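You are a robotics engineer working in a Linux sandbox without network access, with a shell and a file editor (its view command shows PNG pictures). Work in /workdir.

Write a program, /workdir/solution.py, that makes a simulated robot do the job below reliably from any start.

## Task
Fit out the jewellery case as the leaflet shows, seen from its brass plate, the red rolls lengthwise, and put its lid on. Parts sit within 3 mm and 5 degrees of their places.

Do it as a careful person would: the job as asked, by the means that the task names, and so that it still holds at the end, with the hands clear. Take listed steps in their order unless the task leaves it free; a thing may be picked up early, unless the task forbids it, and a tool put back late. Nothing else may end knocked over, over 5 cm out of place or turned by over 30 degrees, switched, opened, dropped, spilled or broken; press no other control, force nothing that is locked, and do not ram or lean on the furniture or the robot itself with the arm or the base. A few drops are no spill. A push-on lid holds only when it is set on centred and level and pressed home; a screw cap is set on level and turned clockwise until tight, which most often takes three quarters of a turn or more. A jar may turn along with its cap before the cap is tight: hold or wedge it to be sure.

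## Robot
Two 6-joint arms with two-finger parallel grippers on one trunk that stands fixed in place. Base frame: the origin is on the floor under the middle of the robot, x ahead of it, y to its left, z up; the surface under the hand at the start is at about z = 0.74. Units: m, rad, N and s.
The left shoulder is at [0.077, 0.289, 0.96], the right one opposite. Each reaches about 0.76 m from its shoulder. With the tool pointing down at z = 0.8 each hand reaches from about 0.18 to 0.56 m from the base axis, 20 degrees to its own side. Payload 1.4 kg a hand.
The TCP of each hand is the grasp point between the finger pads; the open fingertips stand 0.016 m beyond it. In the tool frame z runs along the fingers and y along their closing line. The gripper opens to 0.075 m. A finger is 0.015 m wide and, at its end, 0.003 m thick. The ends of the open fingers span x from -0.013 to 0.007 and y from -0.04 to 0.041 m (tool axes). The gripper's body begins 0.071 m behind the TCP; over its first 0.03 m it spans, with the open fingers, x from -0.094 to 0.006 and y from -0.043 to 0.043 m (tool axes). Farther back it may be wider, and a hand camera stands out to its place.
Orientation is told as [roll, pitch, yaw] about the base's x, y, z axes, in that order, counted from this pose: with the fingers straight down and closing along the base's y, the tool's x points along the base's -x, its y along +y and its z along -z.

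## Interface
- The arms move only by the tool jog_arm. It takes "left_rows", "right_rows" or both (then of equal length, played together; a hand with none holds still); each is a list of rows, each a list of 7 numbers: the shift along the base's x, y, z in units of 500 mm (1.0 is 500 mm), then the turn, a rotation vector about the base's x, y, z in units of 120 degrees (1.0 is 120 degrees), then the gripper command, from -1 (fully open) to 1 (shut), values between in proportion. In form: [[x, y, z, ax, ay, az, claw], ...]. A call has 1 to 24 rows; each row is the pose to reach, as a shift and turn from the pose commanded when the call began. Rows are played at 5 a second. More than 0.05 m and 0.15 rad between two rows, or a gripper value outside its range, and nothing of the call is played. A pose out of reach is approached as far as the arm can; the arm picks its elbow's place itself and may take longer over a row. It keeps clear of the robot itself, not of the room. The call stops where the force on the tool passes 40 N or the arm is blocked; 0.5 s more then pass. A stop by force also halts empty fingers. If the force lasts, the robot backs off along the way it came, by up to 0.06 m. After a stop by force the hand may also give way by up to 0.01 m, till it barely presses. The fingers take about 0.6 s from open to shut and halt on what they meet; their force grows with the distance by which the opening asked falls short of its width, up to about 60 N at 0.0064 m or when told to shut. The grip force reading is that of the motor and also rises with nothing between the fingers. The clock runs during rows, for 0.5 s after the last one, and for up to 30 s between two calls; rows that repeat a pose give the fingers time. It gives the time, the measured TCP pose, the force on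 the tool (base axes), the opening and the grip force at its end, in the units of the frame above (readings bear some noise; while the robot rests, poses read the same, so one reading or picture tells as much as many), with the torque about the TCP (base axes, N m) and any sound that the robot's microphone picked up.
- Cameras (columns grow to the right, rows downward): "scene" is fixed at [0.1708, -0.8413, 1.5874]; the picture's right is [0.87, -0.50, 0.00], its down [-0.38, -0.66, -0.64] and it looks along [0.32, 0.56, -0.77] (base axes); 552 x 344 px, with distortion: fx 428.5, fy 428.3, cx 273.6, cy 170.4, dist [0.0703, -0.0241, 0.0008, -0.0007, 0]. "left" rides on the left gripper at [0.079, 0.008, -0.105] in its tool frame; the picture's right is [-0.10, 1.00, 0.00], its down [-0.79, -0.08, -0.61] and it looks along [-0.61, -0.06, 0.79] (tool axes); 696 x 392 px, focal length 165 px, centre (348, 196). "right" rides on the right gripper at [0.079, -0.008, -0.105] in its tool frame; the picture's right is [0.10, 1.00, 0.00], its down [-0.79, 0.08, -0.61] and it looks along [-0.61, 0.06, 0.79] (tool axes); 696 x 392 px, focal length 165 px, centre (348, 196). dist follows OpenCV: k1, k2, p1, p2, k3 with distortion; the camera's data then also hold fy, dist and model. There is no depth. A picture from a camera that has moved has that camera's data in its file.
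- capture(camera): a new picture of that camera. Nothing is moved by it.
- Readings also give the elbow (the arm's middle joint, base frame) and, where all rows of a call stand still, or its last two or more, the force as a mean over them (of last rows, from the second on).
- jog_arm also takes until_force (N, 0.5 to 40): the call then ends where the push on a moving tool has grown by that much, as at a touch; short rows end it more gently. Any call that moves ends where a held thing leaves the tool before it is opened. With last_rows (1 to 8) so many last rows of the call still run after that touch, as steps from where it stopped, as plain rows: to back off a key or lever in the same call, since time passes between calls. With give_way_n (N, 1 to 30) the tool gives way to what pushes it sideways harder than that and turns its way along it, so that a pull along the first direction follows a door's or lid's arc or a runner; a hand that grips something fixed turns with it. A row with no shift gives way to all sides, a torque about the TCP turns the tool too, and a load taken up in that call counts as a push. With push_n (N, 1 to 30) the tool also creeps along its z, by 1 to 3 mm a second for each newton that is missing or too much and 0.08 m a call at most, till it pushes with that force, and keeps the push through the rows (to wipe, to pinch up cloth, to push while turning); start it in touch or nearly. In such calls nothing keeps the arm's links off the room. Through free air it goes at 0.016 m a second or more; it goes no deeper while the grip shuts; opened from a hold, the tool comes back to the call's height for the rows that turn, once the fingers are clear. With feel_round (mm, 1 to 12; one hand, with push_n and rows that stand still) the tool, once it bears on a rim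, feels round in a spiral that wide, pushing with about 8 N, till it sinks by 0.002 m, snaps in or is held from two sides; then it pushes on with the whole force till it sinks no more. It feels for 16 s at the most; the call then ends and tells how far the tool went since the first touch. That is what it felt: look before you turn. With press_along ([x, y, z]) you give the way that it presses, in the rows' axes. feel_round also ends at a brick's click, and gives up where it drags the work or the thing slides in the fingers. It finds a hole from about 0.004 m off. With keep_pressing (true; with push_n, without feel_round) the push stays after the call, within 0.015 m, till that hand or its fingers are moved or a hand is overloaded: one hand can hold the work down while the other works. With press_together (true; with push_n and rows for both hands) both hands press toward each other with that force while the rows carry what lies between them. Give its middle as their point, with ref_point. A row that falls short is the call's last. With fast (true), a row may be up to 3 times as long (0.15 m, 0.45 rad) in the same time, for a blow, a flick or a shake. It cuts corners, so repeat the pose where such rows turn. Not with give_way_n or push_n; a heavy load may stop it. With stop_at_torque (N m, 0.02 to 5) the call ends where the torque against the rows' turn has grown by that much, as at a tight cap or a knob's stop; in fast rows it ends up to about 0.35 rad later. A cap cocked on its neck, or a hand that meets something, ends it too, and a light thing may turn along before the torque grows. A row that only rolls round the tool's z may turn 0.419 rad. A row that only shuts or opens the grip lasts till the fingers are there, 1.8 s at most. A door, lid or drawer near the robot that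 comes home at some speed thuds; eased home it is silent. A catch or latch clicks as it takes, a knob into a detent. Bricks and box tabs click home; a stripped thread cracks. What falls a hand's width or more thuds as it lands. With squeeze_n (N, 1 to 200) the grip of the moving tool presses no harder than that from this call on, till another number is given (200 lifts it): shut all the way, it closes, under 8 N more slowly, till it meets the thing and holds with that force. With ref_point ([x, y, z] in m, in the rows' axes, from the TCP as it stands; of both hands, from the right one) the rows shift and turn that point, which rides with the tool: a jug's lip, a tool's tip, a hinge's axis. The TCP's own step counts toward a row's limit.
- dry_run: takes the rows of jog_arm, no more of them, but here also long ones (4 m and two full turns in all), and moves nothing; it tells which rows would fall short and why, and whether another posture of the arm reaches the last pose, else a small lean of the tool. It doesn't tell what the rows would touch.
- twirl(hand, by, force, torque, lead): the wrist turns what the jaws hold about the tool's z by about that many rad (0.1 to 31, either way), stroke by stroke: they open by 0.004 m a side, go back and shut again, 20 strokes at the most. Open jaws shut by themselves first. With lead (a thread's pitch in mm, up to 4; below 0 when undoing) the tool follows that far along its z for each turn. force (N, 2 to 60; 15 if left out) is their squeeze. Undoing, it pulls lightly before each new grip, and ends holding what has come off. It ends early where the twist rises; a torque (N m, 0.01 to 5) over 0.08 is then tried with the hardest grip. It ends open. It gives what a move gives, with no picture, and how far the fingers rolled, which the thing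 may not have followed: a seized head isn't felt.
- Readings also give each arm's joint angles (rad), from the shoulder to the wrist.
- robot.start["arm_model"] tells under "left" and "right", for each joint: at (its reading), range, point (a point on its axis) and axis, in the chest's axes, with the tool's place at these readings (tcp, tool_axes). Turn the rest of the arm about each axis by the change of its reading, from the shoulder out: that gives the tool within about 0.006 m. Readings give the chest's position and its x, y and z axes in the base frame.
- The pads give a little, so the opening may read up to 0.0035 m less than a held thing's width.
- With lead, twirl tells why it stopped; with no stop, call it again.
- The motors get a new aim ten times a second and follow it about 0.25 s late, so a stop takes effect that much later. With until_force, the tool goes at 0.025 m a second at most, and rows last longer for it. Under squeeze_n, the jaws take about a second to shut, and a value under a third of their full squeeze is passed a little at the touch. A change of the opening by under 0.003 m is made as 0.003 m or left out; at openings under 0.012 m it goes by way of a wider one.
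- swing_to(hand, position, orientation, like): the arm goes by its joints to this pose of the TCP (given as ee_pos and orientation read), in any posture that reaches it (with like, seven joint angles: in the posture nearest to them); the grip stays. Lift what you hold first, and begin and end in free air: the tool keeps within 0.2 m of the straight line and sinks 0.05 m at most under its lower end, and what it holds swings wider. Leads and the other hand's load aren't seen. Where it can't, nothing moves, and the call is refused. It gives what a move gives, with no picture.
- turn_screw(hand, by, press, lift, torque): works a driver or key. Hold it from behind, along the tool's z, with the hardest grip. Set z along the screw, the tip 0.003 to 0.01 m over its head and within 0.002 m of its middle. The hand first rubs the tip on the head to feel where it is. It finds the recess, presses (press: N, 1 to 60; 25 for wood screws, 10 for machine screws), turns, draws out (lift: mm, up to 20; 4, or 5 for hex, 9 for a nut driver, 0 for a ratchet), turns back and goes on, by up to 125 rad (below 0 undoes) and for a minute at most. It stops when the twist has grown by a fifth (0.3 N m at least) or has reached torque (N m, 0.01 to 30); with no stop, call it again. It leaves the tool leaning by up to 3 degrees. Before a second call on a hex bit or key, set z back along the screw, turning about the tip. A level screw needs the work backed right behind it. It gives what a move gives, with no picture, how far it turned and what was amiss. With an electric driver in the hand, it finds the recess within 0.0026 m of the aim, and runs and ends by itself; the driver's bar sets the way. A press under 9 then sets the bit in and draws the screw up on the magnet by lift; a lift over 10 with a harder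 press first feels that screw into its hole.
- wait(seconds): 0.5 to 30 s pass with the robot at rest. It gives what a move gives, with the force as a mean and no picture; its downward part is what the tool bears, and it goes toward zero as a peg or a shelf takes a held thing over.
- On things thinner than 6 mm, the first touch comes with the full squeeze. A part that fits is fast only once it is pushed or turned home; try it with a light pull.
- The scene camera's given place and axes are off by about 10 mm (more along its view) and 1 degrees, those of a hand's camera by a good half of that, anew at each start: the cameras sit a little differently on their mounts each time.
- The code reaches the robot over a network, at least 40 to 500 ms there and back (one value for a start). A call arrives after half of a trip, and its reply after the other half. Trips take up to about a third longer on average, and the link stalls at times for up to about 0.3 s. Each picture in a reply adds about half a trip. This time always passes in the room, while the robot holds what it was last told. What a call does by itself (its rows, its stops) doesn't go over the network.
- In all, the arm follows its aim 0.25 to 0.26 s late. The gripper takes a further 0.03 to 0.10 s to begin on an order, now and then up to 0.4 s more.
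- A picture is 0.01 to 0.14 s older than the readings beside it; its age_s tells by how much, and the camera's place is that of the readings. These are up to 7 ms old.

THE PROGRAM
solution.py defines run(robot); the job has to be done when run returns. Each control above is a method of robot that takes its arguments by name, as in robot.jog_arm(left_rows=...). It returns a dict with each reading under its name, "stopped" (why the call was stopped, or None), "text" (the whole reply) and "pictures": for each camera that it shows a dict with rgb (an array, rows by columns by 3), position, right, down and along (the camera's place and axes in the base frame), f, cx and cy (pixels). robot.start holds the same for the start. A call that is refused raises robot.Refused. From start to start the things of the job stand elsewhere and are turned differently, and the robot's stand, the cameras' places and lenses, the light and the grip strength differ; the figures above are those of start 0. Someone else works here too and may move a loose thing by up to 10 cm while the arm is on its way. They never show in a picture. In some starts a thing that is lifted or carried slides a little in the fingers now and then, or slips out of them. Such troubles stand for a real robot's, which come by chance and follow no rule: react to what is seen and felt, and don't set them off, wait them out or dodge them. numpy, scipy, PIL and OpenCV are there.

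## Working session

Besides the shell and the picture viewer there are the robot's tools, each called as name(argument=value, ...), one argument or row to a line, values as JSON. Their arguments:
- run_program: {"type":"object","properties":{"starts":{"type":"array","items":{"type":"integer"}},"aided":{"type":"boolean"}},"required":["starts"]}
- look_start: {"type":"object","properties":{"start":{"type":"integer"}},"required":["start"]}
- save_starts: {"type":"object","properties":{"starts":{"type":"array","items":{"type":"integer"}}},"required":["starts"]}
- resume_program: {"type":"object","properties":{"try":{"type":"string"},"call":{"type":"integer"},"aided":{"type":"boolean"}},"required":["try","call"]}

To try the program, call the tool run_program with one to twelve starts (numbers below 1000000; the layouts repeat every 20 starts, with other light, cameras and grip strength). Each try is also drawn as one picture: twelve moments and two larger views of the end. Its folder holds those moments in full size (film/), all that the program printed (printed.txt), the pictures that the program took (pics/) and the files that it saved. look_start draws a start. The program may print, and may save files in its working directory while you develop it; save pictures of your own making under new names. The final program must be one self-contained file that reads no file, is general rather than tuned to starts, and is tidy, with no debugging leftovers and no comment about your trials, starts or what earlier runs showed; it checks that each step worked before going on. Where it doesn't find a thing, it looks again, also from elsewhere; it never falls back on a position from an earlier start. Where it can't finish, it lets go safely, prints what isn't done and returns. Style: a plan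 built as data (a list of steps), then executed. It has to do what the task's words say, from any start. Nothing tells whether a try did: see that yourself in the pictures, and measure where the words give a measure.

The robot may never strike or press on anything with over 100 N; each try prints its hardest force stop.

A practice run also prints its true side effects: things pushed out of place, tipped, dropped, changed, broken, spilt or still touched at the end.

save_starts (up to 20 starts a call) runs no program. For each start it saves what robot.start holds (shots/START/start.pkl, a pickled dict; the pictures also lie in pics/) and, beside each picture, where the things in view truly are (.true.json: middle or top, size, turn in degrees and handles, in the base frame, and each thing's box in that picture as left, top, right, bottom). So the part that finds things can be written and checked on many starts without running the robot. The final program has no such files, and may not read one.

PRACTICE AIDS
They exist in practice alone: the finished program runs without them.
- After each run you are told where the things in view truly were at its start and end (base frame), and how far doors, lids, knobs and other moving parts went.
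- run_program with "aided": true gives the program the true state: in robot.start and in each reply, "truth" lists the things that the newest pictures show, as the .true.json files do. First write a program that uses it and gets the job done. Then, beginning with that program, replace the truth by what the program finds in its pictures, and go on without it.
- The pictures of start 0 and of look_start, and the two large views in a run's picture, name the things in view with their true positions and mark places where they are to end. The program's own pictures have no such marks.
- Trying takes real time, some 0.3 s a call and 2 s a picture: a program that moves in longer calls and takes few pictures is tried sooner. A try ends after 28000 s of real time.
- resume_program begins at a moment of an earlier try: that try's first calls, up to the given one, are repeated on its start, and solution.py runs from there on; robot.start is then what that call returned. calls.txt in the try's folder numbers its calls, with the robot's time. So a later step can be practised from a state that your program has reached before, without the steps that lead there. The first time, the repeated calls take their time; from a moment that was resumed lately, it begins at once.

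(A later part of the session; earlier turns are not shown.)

```bash
cd /workdir; cat src/e_plan.py
```

```text
# ---------------------------------------------------------------- choosing grasps and places

@dataclass(frozen=True)
class Handling:
    """How a kind of part is held and fitted; lengths are in mm, angles in degrees."""

    width: float          # between the fingers
    open_to: float        # on the way to it
    loosen_to: float      # to let go
    squeeze: float        # N
    tip_height: float     # of the fingertips over its underside
    headings: tuple       # of the hand on it
    spots: tuple          # along it, where the hand may hold it to fit it
    other_spots: tuple    # where it may also be held to be brought nearer
    entry: float          # height of its underside over its seat where it meets the case's rim
    slant: tuple          # along its x and y, so that one corner meets the case first
    aside: tuple          # of its place at that moment, toward that corner
    drop: float           # what is left of the way down when the fingers let go


PAD_HANDLING = Handling(53, 75, 60, 25, 19, (0, 90, 180, 270), (0,), (), 24.1, (5, 5), (-2, -2), 7)
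HANDLING = {
    LONG: Handling(5, 30, 16, 60, 11, (0, 180), (-14, -8, -46), (-74, -60, 0, 14, 46), 24.1, (1.5, 0), (-0.8, 0), 0),
    SHORT: Handling(5, 30, 16, 60, 11, (0, 180), (22, -24, -32), (-46, 0), 24.1, (2, 0), (-0.8, 0), 0),
    LID: Handling(19, 55, 45, 60, 29, tuple(range(0, 360, 15)), (0,), (), 9.0, (1.5, 2), (2.5, 2.5), 0),
    RED: PAD_HANDLING, GREEN: PAD_HANDLING, BLUE: PAD_HANDLING,
}
LEANS = (-38, -30, -20, -10, 0, 10, 17, 24, 30, 35, 39, 44)
CAMERA_BODY = corners((-22, -22, -24), (22, 22, 2)) * MM


@dataclass(eq=False)
class Thing:
    """A thing on the table; one that stands in another keeps its pose relative to that."""

    shape: Shape
    local: np.ndarray
    holder: "Thing" = None

    @property
    def pose(self):
        return self.local if self.holder is None else self.holder.pose @ self.local

    def put(self, pose, holder=None):
        self.local = nudge(twist_of(pose if holder is None else inverse(holder.pose) @ pose))
        self.holder = holder


@dataclass
class Transfer:
    """One arm takes a part by a grasp (the tool's pose on it) to its seat, or to a spot on the table."""

    arm: Arm
    cost: float
    grasp: np.ndarray
    approach: np.ndarray
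    seat: np.ndarray = None
    spot: np.ndarray = None


def alike(shape, pose):
    """The poses in which the shape looks the same."""
    return [pose @ upright(0, 0, 0, turn) for turn in np.arange(0, 2 * math.pi - 0.01, shape.period)]


def grasps(shape, fitting):
    """(cost, grasp, approach) for the ways to hold a part, either to fit it or only to bring it nearer.

    A far part may be approached a little askew; it squares up as the fingers shut.
    """
    how = HANDLING[shape]
    spots, skews = how.spots, [(0, 0)]
    if not fitting and shape is not LID:
        spots = how.spots + how.other_spots
        skews += [(0, roll) for roll in (-5, 5, -10, 10, -15, 15)]
        skews += [(twist, roll) for twist in (-12, 12) for roll in (0, -7, 7) if shape.lumps]
    for heading, (rank, spot), lean, (twist, roll) in itertools.product(how.headings, enumerate(spots), LEANS, skews):
        pinch = rot((0, 0, heading * DEG)) @ (spot, 0, how.tip_height + 7) * MM
        cost = ((lean - 10) / (22 if fitting else 30)) ** 2 + (abs(lean) > 30) + 0.3 * min(rank, 3)
        cost += abs(roll) / 2 + abs(twist) / 6 + (abs(math.cos(heading * DEG)) if shape is LID else 0)
        turns = tool_turn(heading * DEG, lean * DEG), tool_turn((heading + twist) * DEG, lean * DEG, roll * DEG)
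        yield cost, *(frame(pinch - turn[:, 2] * (TIP - 7 * MM), turn) for turn in turns)


def strain(arm, tool):
    """A cost for working at this pose, from how near the arm is to its limits there and a little above."""
    margin = arm.margin(tool)
    if margin > 0.06:
        margin = min(margin, arm.margin(raised(tool, 0.06)))
    return math.inf if margin <= 0.06 else (0.15 / margin) ** 2


def clearance(points, things):
    """The least distance from the points to any of the things."""
    least = math.inf
    for thing in things:
        local, boxes = apply(inverse(thing.pose), points)[:, None], thing.shape.boxes
        least = min(least, np.linalg.norm(local - np.clip(local, boxes[:, 0], boxes[:, 1]), axis=2).min())
    return least


def crowding(arm, tool, opening, things):
    """A cost for how near the open hand comes to the table and the things."""
    clouds = hand_parts(opening) + [apply(arm.mount, CAMERA_BODY)]
    points = [apply(tool, ((cloud[:, None] + cloud) / 2).reshape(-1, 3)) for cloud in clouds]
    room = min(clearance(np.vstack(points), things), np.vstack(points[2:])[:, 2].min() - TABLE_Z,
               np.vstack(points[:2])[:, 2].min() - TABLE_Z + 6 * MM)
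    return 12 * max(1 - room / (14 * MM), 0) ** 2


def seat_options(arms, shape, seat, case, neighbours):
    """Every way to hold a part over its seat, the easiest first."""
    options = []
    for arm, turned, (cost, grasp, _) in itertools.product(arms, alike(shape, seat), grasps(shape, True)):
        tool = case.pose @ turned @ grasp
        cost += strain(arm, tool)
        if cost < math.inf:
            tips = apply(tool, [(0, side * HANDLING[shape].loosen_to * MM / 2, TIP) for side in (-1, 1)])
            cost += 1.5 * (clearance(tips, neighbours) < 6 * MM)
            options.append(Transfer(arm, cost, grasp, grasp, seat=turned))
    return sorted(options, key=lambda option: option.cost)


def with_pick(options, shape, pose, things, keep):
    """The best few of the options, with the cost of taking the part at this pose added."""
    reached = sorted((replace(option, cost=option.cost + strain(option.arm, pose @ option.approach)) for option in options),
                     key=lambda option: option.cost)
    near = [thing for thing in things if np.linalg.norm((thing.pose - pose)[:2, 3]) < 0.32]
    best = []
    for option in reached:
        if option.cost == math.inf or len(best) == keep and option.cost >= best[-1].cost:
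            break
        option.cost += crowding(option.arm, pose @ option.approach, HANDLING[shape].open_to * MM, near)
        best = sorted(best + [option], key=lambda option: option.cost)[:keep]
    return best


def free_spots(shape, things, area):
    """(cost, pose) for the places within the area (low and high x, y) where the part can stand free."""
    low, high = area
    rim = np.array(list(itertools.product(np.linspace(-0.5, 0.5, 9), (-0.5, 0, 0.5), (0.2,)))) * shape.size
    for x, y, yaw in itertools.product(np.arange(low[0] + 0.01, high[0], 0.03), np.arange(low[1], high[1], 0.03),
                                       np.arange(0, shape.period - 0.01, 22.5 * DEG)):
        pose = upright(x, y, TABLE_Z, yaw)
        points = apply(pose, rim)
        if (points[:, :2] > low).all() and (points[:, :2] < high).all():
            room = clearance(points, things)
            if room > 16 * MM:
                yield (20 * MM / room) ** 2, pose


def plan_transfer(arms, part, seat, case, things, area):
    """The easiest way to bring a part to its seat: straight there, or first to a spot that suits better."""
    shape, others = part.shape, [thing for thing in things if thing is not part]
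    pads = [thing for thing in others if thing.holder is case and thing.shape.lumps]
    options = seat_options(arms, shape, seat, case, pads)
    best = min(with_pick(options, shape, part.pose, others, 1), default=None)
    limit = best.cost - 3.5 if best else math.inf
    if not options or limit < options[0].cost + 1:
        return best
    takes = [take for arm in arms for take in with_pick(
        [Transfer(arm, *way) for way in grasps(shape, False)], shape, part.pose, others, 8)]
    handy = [option for option in options if option.cost < options[0].cost + 1.2][:24]
    for cost, spot in sorted(free_spots(shape, others, area), key=lambda entry: entry[0]):
        puts = [replace(take, cost=take.cost + cost + strain(take.arm, turned @ take.grasp), spot=turned)
                for take in takes if take.cost + cost + options[0].cost < limit for turned in alike(shape, spot)]
        put = min(puts, key=lambda option: option.cost, default=None)
        if put is None or put.cost + options[0].cost >= limit:
            continue
        put.cost += crowding(put.arm, put.spot @ put.grasp, HANDLING[shape].open_to * MM, others)
        for onward in with_pick(handy, shape, spot, others, 1):
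            if put.cost + onward.cost < limit:
                best, limit = put, put.cost + onward.cost - 0.15
    return best
```

```bash
cd /workdir; cat src/f_bench.py
```

```text
# ---------------------------------------------------------------- where the things are

WORK_AREA = np.array([(0.15, -0.76), (0.82, 0.4)])
ROUGH = np.array([8 * MM, 8 * MM, 12 * MM, 0.05, 0.05, 0.1])         # doubts: before the arms are calibrated,
FOUND = np.array([7 * MM, 7 * MM, 2 * MM, 0.01, 0.01, 0.1])          # about a thing found by its colour,
KNOWN = np.array([3 * MM, 3 * MM, 1.5 * MM, 0.008, 0.008, 0.025])    # and about one that was seen before


def is_good(fit, share=0.75):
    return fit.share >= share and fit.count >= 30


def rolls_lie_along(view, pose):
    """Whether the top of a red pad at this pose changes less along its x than across it."""
    ticks = np.linspace(-17, 17, 18) * MM
    pixels = view.pixels(apply(pose, np.stack([*np.meshgrid(ticks, ticks, indexing="ij"), np.full((18, 18), 32 * MM)], -1)))
    light = np.ma.masked_array(np.log(sample(view.image, pixels, cv2.INTER_LINEAR).sum(2) + 20), ~view.shows(pixels))
    return bool(light.mean(1).std() < light.mean(0).std())


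def search(view, shape, area, spread, others=()):
    """The sightings of the shape, standing upright in that part of the table."""
    found = []
    for _, pose in view.candidates(shape, *area, 4):
        fits = [view.fit(shape, pose @ upright(0, 0, 0, turn), spread, others)
                for turn in np.arange(0, shape.period - 0.01, math.pi / 2)]
        fits = [fit for fit in fits if is_good(fit) and (shape is not RED or rolls_lie_along(view, fit.pose))]
        found += sorted(fits, key=weight_of)[-1:]
    return found


def weight_of(fit):
    return fit.count * fit.share ** 4


def gap(a, b):
    return np.linalg.norm((a - b)[:2, 3])


def likeliest(fits, count):
    """The poses of the places where most of the sightings agree."""
    poses = []
    while fits and len(poses) < count:
        groups = [[other for other in fits if gap(fit.pose, other.pose) < 0.02] for fit in fits]
        poses.append(max(max(groups, key=lambda group: sum(map(weight_of, group))), key=weight_of).pose)
        fits = [fit for fit in fits if gap(fit.pose, poses[-1]) > 0.045]
    return poses


def brass_on_wall(view, case, side):
    """How much more brass the middle of a long wall shows than its flanks, and how many pixels tell so."""
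    grid = np.stack(np.meshgrid(np.linspace(-45, 45, 31), [side * 70.0], np.linspace(6, 16, 5), indexing="ij"), -1)[:, 0] * MM
    pixels = view.pixels(apply(case, grid))
    middle = abs(grid[:, 0, 0]) < 11 * MM
    if side * apply(inverse(case), view.camera[:3, 3])[1] < 0.09 or not view.shows(pixels[middle]).all():
        return 0.0, 0.0
    brass = sample(view.colour("brass"), pixels, cv2.INTER_LINEAR)
    area = cv2.contourArea(cv2.convexHull(pixels[middle].reshape(-1, 2).astype(np.float32)))
    return float(brass[middle].mean() - brass[abs(grid[:, 0, 0]) > 22 * MM].mean()), area


def vantage(arm, target, distance, heading, lean=0.0, roll=0.0):
    """A pose from which the hand's camera sees the target; heading counts from the arm's own direction."""
    bearing = math.atan2(*(target - arm.model.base)[1::-1])
    for outward in np.arange(0, 1.0, 0.05):
        turn = rot(outward * np.array([math.sin(bearing), -math.cos(bearing), 0])) @ tool_turn(bearing + heading, lean, roll)
        pose = frame(target - turn @ (arm.mount[:3, 3] + distance * unit(np.array([-0.22, 0, 1]))), turn)
        pose = raised(pose, max(TABLE_Z + 0.11 - pose[2, 3], 0))
        if arm.margin(pose) > 0.12:
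            return pose
    return None


class Bench:
    """The two arms, and what they know of the things on the table."""

    def __init__(self, robot):
        self.arms = self.left, self.right = [Arm(robot, "left"), Arm(robot, "right")]
        self.parked = set()
        self.things, self.case, self.rack = [], None, None
        self.area = WORK_AREA          # the part of the table that the things show to be there
        self.front = 0.42              # hands and parts turn on the robot's side of this x
        self.case_views = []

    def park(self, arm):
        if arm not in self.parked:
            outward = np.sign(arm.model.base[1])
            arm.travel(frame((0.24, outward * 0.52, TABLE_Z + 0.22), tool_turn(outward * 0.6)), TABLE_Z + 0.16, self.front)
            self.parked.add(arm)

    def go(self, arm, pose, height=TABLE_Z + 0.11):
        """Take one arm to a pose, with the other one out of its way."""
        for other in self.arms:
            if other is not arm:
                self.park(other)
        self.parked.discard(arm)
        arm.travel(pose, height, self.front)

    def look_from(self, arm, poses):
        for pose in poses:
            if pose is not None and arm.margin(pose) > 0.03:
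                self.go(arm, pose)
                yield arm.look()

    def overview(self, arm, shift=0.0):
        spots = (0.26, 0.08) if arm is self.left else (-0.1, -0.3, -0.5)
        return self.look_from(arm, [frame((0.37 + abs(shift), y + shift, TABLE_Z + 0.23), tool_turn(0, 0.15)) for y in spots])

    def calibrate(self):
        """Look at the table from above and at a large thing from several sides; return the views."""
        views = {}
        for arm, landmark in ((self.left, RACK), (self.right, CASE)):
            views[arm] = list(self.overview(arm))
            for pose in likeliest([fit for view in views[arm] for fit in search(view, landmark, WORK_AREA, ROUGH)], 1):
                angles = ((-1.1, 0.1, 0.0), (-0.3, 0.45, -0.25), (0.4, 0.45, 0.25), (1.1, 0.1, 0.0))
                views[arm] += self.look_from(arm, [vantage(arm, pose[:3, 3], 0.25, *angle) for angle in angles])
            arm.find_mount(views[arm])
        calibrate(self.arms, [(arm, view, shape, fit) for arm in self.arms for view in map(arm.situate, views[arm])
                              for shape in (CASE, LID, RACK)
                              for fit in sorted(search(view, shape, WORK_AREA, ROUGH), key=weight_of)[-1:]
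                              if is_good(fit, 0.82)])
        return [arm.situate(view) for arm in self.arms for view in views[arm]]

    def survey(self, wanted):
        """Find so many things of each shape."""
        views, sightings = self.calibrate(), {shape: [] for shape in wanted}
        for shift in (0.05, -0.05, None):
            for view, shape in itertools.product(views, wanted):
                fits = search(view, shape, WORK_AREA, FOUND)
                sightings[shape] += fits
                self.case_views += [(view, fit.pose) for fit in fits if shape is CASE]
            poses = {shape: likeliest(sightings[shape], count) for shape, count in wanted.items()}
            missing = [shape.name for shape, count in wanted.items() if len(poses[shape]) < count]
            if not missing:
                break
            if shift is None:
                raise Trouble("not found: " + ", ".join(missing))
            views = [view for arm in self.arms for view in self.overview(arm, shift)]
        self.things = [Thing(shape, pose) for shape in wanted for pose in poses[shape]]
        self.case, self.rack = (next(thing for thing in self.things if thing.shape is shape) for shape in (CASE, RACK))
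        self.things += [Thing(shape, pose, self.rack) for shape, pose in RACKED]
        places = np.array([thing.pose[:2, 3] for thing in self.things])
        self.area = np.array([places.min(0) - 0.02, (self.case.pose[0, 3] + 0.06, places[:, 1].max() + 0.03)])
        self.front = min(self.case.pose[0, 3] - 0.03, 0.45)

    def face_case(self):
        """Turn the case's frame so that its brass plate is at -y."""
        for angles in ((0.0, 0.6), (-1.0, 0.5), (1.0, 0.5), None):
            proof = 0.0
            for view, pose in self.case_views:
                if gap(pose, self.case.pose) < 0.02:
                    for side in (-1, 1):
                        brass, area = brass_on_wall(view, pose, side)
                        proof -= side * np.sign(pose[:3, 0] @ self.case.pose[:3, 0]) * (brass - 0.2) * area
            if abs(proof) > 8:
                self.case.put(self.case.pose @ upright(0, 0, 0, 0 if proof > 0 else math.pi))
                return
            if angles is None:
                raise Trouble("the brass plate was not seen")
            for view in self.look_from(self.right, [vantage(self.right, self.case.pose[:3, 3], 0.25, *angles)]):
                if self.locate(view, self.case):
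                    self.case_views.append((view, self.case.pose))

    def screens(self, thing):
        """What may hide parts of the thing."""
        return [(other.pose, other.shape.boxes) for other in self.things
                if other is not thing and gap(other.pose, thing.pose) < 0.16 and thing is not self.rack]

    def locate(self, view, thing):
        """Bring the pose of a thing that stands on the table or in the rack up to date; tell if it was seen."""
        if thing.holder is self.rack and not self.locate(view, self.rack):
            return False
        shape, others = thing.shape, self.screens(thing)
        if thing is self.rack:
            shape = rack_shape([(other.shape, other.local) for other in self.things if other.holder is thing])
        fits = [view.fit(shape, thing.pose, KNOWN, others)]
        if not is_good(fits[0], 0.8) or shape is RED and not rolls_lie_along(view, fits[0].pose):
            fits = [fit for fit in fits if is_good(fit, 0.6) and shape is not RED]
            if thing.holder is None:
                twins = [other for other in self.things if other.shape is shape and other is not thing]
                fits += [fit for fit in search(view, shape, thing.pose[:2, 3] + [[-0.13], [0.13]], FOUND, others)
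                         if all(gap(fit.pose, twin.pose) > 0.03 for twin in twins)]
        if fits:
            poses = alike(shape, max(fits, key=weight_of).pose)
            thing.put(max(poses, key=lambda pose: pose[:3, 0] @ thing.pose[:3, 0]), thing.holder)
        return bool(fits)

    def find_again(self, thing):
        """Look for a thing from several places, the nearer arm first."""
        target = thing.pose[:3, 3]
        for arm in sorted(self.arms, key=lambda arm: np.linalg.norm(arm.model.base - target)):
            poses = [vantage(arm, target, 0.3, heading) for heading in (0.0, -0.8, 0.8)]
            if any(self.locate(view, thing) for view in self.look_from(arm, poses)):
                return
        raise Trouble(f"the {thing.shape.name} is not to be found")
```

```bash
cd /workdir; cat src/g_job.py src/h_main.py; cat dev/hooks.py dev/build.sh dev/show.py
```

```text
# ---------------------------------------------------------------- fitting one part

IN_HAND = np.array([1 * MM, 0.6 * MM, 1 * MM, 0.012, 0.015, 0.012])    # doubt in the tool's axes
SLID = np.array([5 * MM, 0.8 * MM, 5 * MM, 0.02, 0.1, 0.02])
CARRY = 70 * MM    # a carried part's underside over the table


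class Fitting:
    """The work on one part, from wherever it lies to its seat."""

    def __init__(self, bench, part, seat):
        self.bench, self.part, self.seat = bench, part, seat
        self.shape, self.how, self.case = part.shape, HANDLING[part.shape], bench.case
        self.arm, self.grasp = None, None

    def held_pose(self):
        return self.arm.pose @ inverse(self.grasp)

    def plan(self):
        transfer = plan_transfer(self.bench.arms, self.part, self.seat, self.case, self.bench.things, self.bench.area)
        if transfer is None:
            raise Trouble(f"no hand can bring the {self.shape.name} to its place")
        return transfer

    def approach(self):
        """Hover over the part and look at it, anew if it has been moved meanwhile."""
        for _ in range(4):
            transfer, expected = self.plan(), self.part.pose
            self.arm = transfer.arm
            self.arm.claw = -1.0
            self.bench.go(self.arm, raised(expected @ transfer.approach, 55 * MM))
            if not self.bench.locate(self.arm.look(), self.part):
                self.bench.find_again(self.part)
            elif gap(expected, self.part.pose) < 15 * MM and abs(wrap(yaw_of(expected) - yaw_of(self.part.pose))) < 0.15:
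                return transfer
        raise Trouble(f"the {self.shape.name} does not stay where it was seen")

    def take(self, transfer):
        arm, goal = self.arm, self.part.pose @ transfer.approach
        arm.claw = 1 - 2 * self.how.open_to * MM / OPEN
        arm.move(raised(goal, 24 * MM), pace=0.012)
        arm.shake_to(arm.solve(raised(goal, 24 * MM)))
        arm.move(goal, pace=0.008)
        if arm.pose[2, 3] > goal[2, 3] + 3 * MM:
            arm.move(raised(goal, -1.5 * MM))
        if gap(arm.pose, goal) > 2 * MM:
            arm.follow([arm.small_move(transfer.approach, self.part.pose)])
        arm.grip(0, self.how.squeeze)
        if not -4.5 < arm.opening / MM - self.how.width < 4:
            raise Trouble(f"the fingers shut to {arm.opening / MM:.0f} mm on the {self.shape.name}")
        slip = twist_of(inverse(arm.pose) @ goal) * (1, 0, 1, 0, 1, 0)
        self.grasp = transfer.grasp @ inverse(nudge(slip))
        arm.move(raised(arm.pose, 20 * MM), raised(self.part.pose @ self.grasp, 55 * MM), pace=0.012)
        self.check_hold(arm.look())

    def check_hold(self, view):
        """See how the part sits in the fingers."""
        guess, pinch = view.tool @ inverse(self.grasp), view.tool @ frame((0, 0, 9 * MM))
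        firm, slid = (view.fit(self.shape, guess, spread, about=pinch) for spread in (IN_HAND, SLID))
        fit = slid if slid.share > firm.share + 0.06 else firm
        self.part.put(fit.pose if fit.share > 0.5 else guess)
        self.grasp = nudge(twist_of(inverse(self.part.pose) @ view.tool))
        return fit.share > 0.5

    def carry(self, pose):
        tool = pose @ self.grasp
        self.bench.go(self.arm, tool, TABLE_Z + CARRY + (tool - pose)[2, 3])

    def let_go(self):
        self.arm.grip(self.how.loosen_to * MM)
        self.grasp = None
        self.arm.move(raised(self.arm.pose, 60 * MM), pace=0.012)

    def set_down(self, spot):
        self.carry(raised(spot, 40 * MM))
        self.check_hold(self.arm.look())
        self.arm.move(raised(spot, -4 * MM) @ self.grasp, pace=0.008)
        self.part.put(upright(*self.held_pose()[:2, 3], TABLE_Z, yaw_of(self.held_pose())))
        self.let_go()

    def offset(self):
        """The held part's pose in its seat's frame."""
        return inverse(self.case.pose @ self.seat) @ self.held_pose()

    def leading_corner(self):
        """The signs of x and y of the corner that meets the case first."""
        toward = apply(inverse(self.seat), (1 * MM, 0, 0)) if self.shape.lumps else (self.grasp @ self.arm.mount)[:3, 3]
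        return np.where(toward[:2] < 0, -1.0, 1.0)

    def slanted(self, height, aside=1.0):
        """The part's pose with its leading corner so many mm over the rim."""
        corner, slant = self.leading_corner(), np.array(self.how.slant) * DEG
        lift = (self.how.entry + height) * MM + self.shape.size[:2] @ np.sin(slant) / 2
        turn = rot((-corner[1] * slant[1], corner[0] * slant[0], 0))
        return self.case.pose @ self.seat @ frame((*(corner * self.how.aside * aside * MM), lift), turn)

    def look_at_case(self):
        view = self.arm.look()
        self.check_hold(view)
        return self.bench.locate(view, self.case)

    def aim(self, within):
        for _ in range(7):
            now, goal = self.held_pose(), self.slanted(0)
            goal[2, 3] = now[2, 3]
            ends = np.outer((-0.5, 0.5), (self.shape.size[0], 0, 0))
            if np.linalg.norm((apply(now, ends) - apply(goal, ends))[:, :2], axis=1).max() < within * MM:
                return
            self.arm.shake_to(self.arm.small_move(self.grasp, goal))

    def insert(self):
        arm = self.arm
        self.carry(self.slanted(35))
        self.look_at_case()
        arm.move(self.slanted(14) @ self.grasp, pace=0.008)
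        self.aim(1.5)
        self.look_at_case()
        arm.follow([arm.small_move(self.grasp, self.slanted(height)) for height in (10, 7)])
        self.aim(0.5 if self.how.width < 10 else 0.9)
        arm.follow([arm.small_move(self.grasp, self.slanted(height)) for height in (2, -2, -6)])
        start = arm.joints
        pushed = np.where(WRIST, arm.small_move(self.grasp, self.slanted(-6, -2.5)), start)
        arm.wriggle(np.linspace(start, pushed, 6), 1.5)
        arm.wriggle([arm.small_move(self.grasp, self.slanted(height, -2.5)) for height in np.linspace(-8, -17, 6)], 1.5)
        seat = self.case.pose @ self.seat
        arm.wriggle(arm.stretch(arm.pose, raised(seat, (self.how.drop - 3) * MM) @ self.grasp, 0.002), 1.5)
        arm.look()
        self.let_go()
        arm.grip(OPEN)
        self.part.put(seat, self.case)
        view = arm.look()
        self.bench.locate(view, self.case)
        view.fit(self.shape, self.part.pose, (1 * MM, 1 * MM, 4 * MM, 0.05, 0.05, 0.02), self.bench.screens(self.part))

    def run(self):
        for _ in range(3):
            transfer = self.approach()
            self.take(transfer)
            if transfer.spot is None:
                self.seat = transfer.seat
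                return self.insert()
            self.set_down(transfer.spot)


# ---------------------------------------------------------------- the plan

@dataclass
class Step:
    title: str
    action: object
    arguments: tuple = ()


def fit_part(bench, shape, seat):
    """Bring the handiest loose part of this shape to a seat in the case."""
    loose = [thing for thing in bench.things if thing.shape is shape and thing.holder is not bench.case]
    Fitting(bench, min(loose, key=lambda thing: np.linalg.norm(thing.pose[:3, 3] - bench.right.model.base)), seat).run()


def make_plan():
    """The leaflet's steps; seats are in the case's frame, with the brass plate at -y."""
    seats = [("long divider", LONG, upright(0, 0, FLOOR)),
             ("left short divider", SHORT, upright(-PITCH, 0, FLOOR, 90 * DEG)),
             ("right short divider", SHORT, upright(PITCH, 0, FLOOR, 90 * DEG)),
             ("green cushion, back middle", GREEN, upright(0, PITCH, FLOOR)),
             ("red pad, back left", RED, upright(-2 * PITCH, PITCH, FLOOR)),
             ("red pad, back right", RED, upright(2 * PITCH, PITCH, FLOOR)),
             ("blue pad, front left", BLUE, upright(-2 * PITCH, -PITCH, FLOOR)),
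             ("blue pad, front right", BLUE, upright(2 * PITCH, -PITCH, FLOOR)),
             ("lid", LID, upright(0, 0, LEDGE))]
    return [Step("find the case and its parts", Bench.survey, ({CASE: 1, LID: 1, RACK: 1, RED: 2, GREEN: 1, BLUE: 2},)),
            Step("find the brass plate", Bench.face_case),
            *(Step("fit the " + title, fit_part, (shape, seat)) for title, shape, seat in seats)]


def run(robot):
    bench, plan = Bench(robot), make_plan()
    for index, step in enumerate(plan):
        try:
            step.action(bench, *step.arguments)
        except Trouble as trouble:
            print(f"Stopped: {trouble}. Not done: " + "; ".join(left.title for left in plan[index:]))
            break
        print("Done:", step.title)


# ======== development hooks
import pickle as _pk, sys as _sys, time as _time, traceback as _tb
_L=dict(views=[],fits=[],cur=None,n=0,truth={}); _F=open('dev.txt','w'); _print=print
np.set_printoptions(suppress=True,precision=1,linewidth=200)
def dlog(*a): _print(*a,file=_F,flush=True)
def print(*a):
    dlog('##',*a)
    if not str(a[0]).startswith('Done'): _print(f"[{_L['n']}]",' '.join(map(str,a))[:150])
def _f6(T): t=twist_of(T); return '[%.1f %.1f %.1f | %.1f %.1f %.1f]'%(*(t[:3]*1e3),*(t[3:]/DEG))
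def _who(skip=2):
    f=_sys._getframe(skip); n=[]
    while f and len(n)<3:
        if f.f_code.co_name not in ('w','play','<genexpr>','travel','go','<lambda>'): n.append(f.f_code.co_name)
        f=f.f_back
    return '<'.join(n)
class _Rob:
    def __init__(s,r): s._r=r
    def __getattr__(s,k):
        v=getattr(s._r,k)
        if k not in ('jog_arm','capture','swing_to','wait'): return v
        def w(**kw):
            rep=v(**kw); _L['n']+=1; _L['rep']=rep
            if rep.get('stopped'): dlog('STOP',rep['stopped'])
            for l in rep.get('text','').split('\n'):
                if 'sound' in l or 'heard' in l or 'reach' in l: dlog('   TEXT',l[:200])
            return rep
        return w
def _after(cls,name):
    def deco(fn):
        old=getattr(cls,name)
        def w(self,*a,**k):
            r=old(self,*a,**k); fn(self,r,*a,**k); return r
        setattr(cls,name,w)
    return deco
@_after(Fitting,'__init__')
def _(s,r,*a): _L['cur']=s; dlog('=====',s.shape.name,'cpu %.0f'%_time.process_time())
@_after(Fitting,'plan')
def _(s,r): dlog('plan',r.arm.side,'cost %.1f'%r.cost,'lean',split_turn(r.approach[:3,:3])[1][:2]/DEG,'head %.0f'%(split_turn(r.approach[:3,:3])[0]/DEG),'part',_f6(s.part.pose),'spot',r.spot is not None and _f6(r.spot))
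@_after(Arm,'play')
def _(s,r,cmds):
    c=_L['cur']; x=_f6(frame(s.pose[:3,3],s.pose[:3,:3]@TOOL_DOWN))
    if c and c.arm is s: x='off '+_f6(c.offset()) if c.grasp is not None else 'tip %s'%(apply(inverse(c.part.pose)@s.pose,(0,0,TIP))*1e3)
    dlog(_L['n'],_who(),s.side[0],x,'F',np.round(s.reply[s.side+'_wrist_force']).astype(int),'w %.1f'%(s.opening*1e3))
@_after(Arm,'look')
def _(s,v):
    v.n=_L['n']; v.side=s.side; v.white=s.white; _L['views'].append(v); c=_L['cur']; x=''; T=_L['rep'].get('truth') or []
    v.truth=T
    for t in T:
        if 'walnut' in t['name']: _L['truth']['case']=upright(*t['centre'][:2],0.74,t['yaw']*DEG)
    if c and 'case' in _L['truth']:
        key=c.shape.name.split()[0]; ts=[t for t in T if key in t['name'].split() and 'centre' in t]
        if ts:
            ref=c.held_pose() if c.grasp is not None else c.part.pose
            t=min(ts,key=lambda t:np.linalg.norm(t['centre']-ref[:3,3])); S=_L['truth']['case']@c.seat
            x='TRUE centre %s yaw %.0f tilt %s'%((apply(inverse(S),t['centre'])-(0,0,c.shape.size[2]/2))*1e3,wrap(t['yaw']*DEG-yaw_of(S),c.shape.period)/DEG,t.get('tilt'))
    dlog(_L['n'],'look',_who(),x)
@_after(View,'fit')
def _(s,r,shape,guess,spread,others=(),about=None):
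    c=_L['cur']
    if not hasattr(s,'n'): dlog('mount',r.share,_f6(r.pose@inverse(guess))); return
    if c is None: return
    _L['fits'].append(dict(n=s.n,name=shape.name,guess=guess,spread=np.array(spread),others=list(others),about=about,pose=r.pose,share=r.share,px=s.edges(shape,r.pose,others)[1].astype(np.float32),who=_who()))
    if 'search' in _who() and r.share<0.6: return
    dlog('     fit',shape.name,'%.2f/%d'%(r.share,r.count),'d',_f6(inverse(guess)@r.pose),*(('off',_f6(inverse(c.case.pose@c.seat)@r.pose)) if shape is c.shape and gap(r.pose,c.case.pose)<.1 else ()))
@_after(Bench,'face_case')
def _(s,r):
    for a in s.arms: dlog(a.side,a.offsets*1e3,_f6(a.skew))
    for t in s.things: dlog(t.shape.name,_f6(t.pose))
    dlog('brass',[(sd*int(np.sign(p[:3,0]@s.case.pose[:3,0])),round(b,2),round(a)) for v,p in s.case_views for sd in (-1,1) for b,a in [brass_on_wall(v,p,sd)] if a])
_run=run
def run(robot):
    try: _run(_Rob(robot))
    except Exception: dlog(_tb.format_exc()); _print(_tb.format_exc()[-500:])
    dlog('cpu',_time.process_time())
    _pk.dump(dict(fits=_L['fits'],views={v.n:dict(side=v.side,white=v.white,camera=v.camera,tool=v.tool,opening=v.opening,truth=v.truth,joints=v.joints) for v in _L['views']}),open('dev.pkl','wb'))
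#!/bin/bash
cd /workdir; if [ "$1" = final ]; then cat src/*.py > solution.py; else cat src/*.py dev/hooks.py $1 > solution.py; fi; python -c "import solution"; wc -l solution.py
from lib import *
from PIL import Image
SH={s.name:s for s in (CASE,LID,LONG,SHORT,RACK,RED,GREEN,BLUE)}
def rundata(run): return pickle.load(open(f'runs/{run}/dev.pkl','rb'))
def getview(run,D,n):
    k=sorted(D['views']).index(n); fs=sorted(f for f in glob.glob(f'runs/{run}/pics/*.png') if not os.path.basename(f).startswith('000')); d=D['views'][n]
    v=View((np.array(Image.open(fs[k]).convert('RGB'))/d['white']).astype(np.float32),165.4,(347.5,195.5)); v.__dict__.update(d)
    for part in hand_parts(v.opening): v.cover(apply(v.tool,part))
    return v
def rname(a): r,s=a.split('_'); return f'{int(r):03d}_start{s}'
if __name__=='__main__':
    ims=[]; box=(228,0,468,200); S=2.2; cols=3; raw=False
    for a in sys.argv[1:]:
        if a=='wide': box=(108,0,588,260); S=1.5; cols=2
        elif a=='big': S=3.2; cols=2
        elif a=='raw': raw=True
        elif '_' in a: run=rname(a); D=rundata(run)
        else:
            n=int(a); v=getview(run,D,n); F={}
            for f in D['fits']:
                if f['n']==n and f['share']>=F.get(f['name'],f)['share'] and not raw: F[f['name']]=f
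            ims.append(draw(v.image*1.25,[f['px'] for f in F.values()],box,S,text=f'{run} {n} '+' '.join(f"{k[:5]} {f['share']:.2f}" for k,f in F.items())))
    mont(ims,'v/a.png',cols=min(cols,len(ims)))
```

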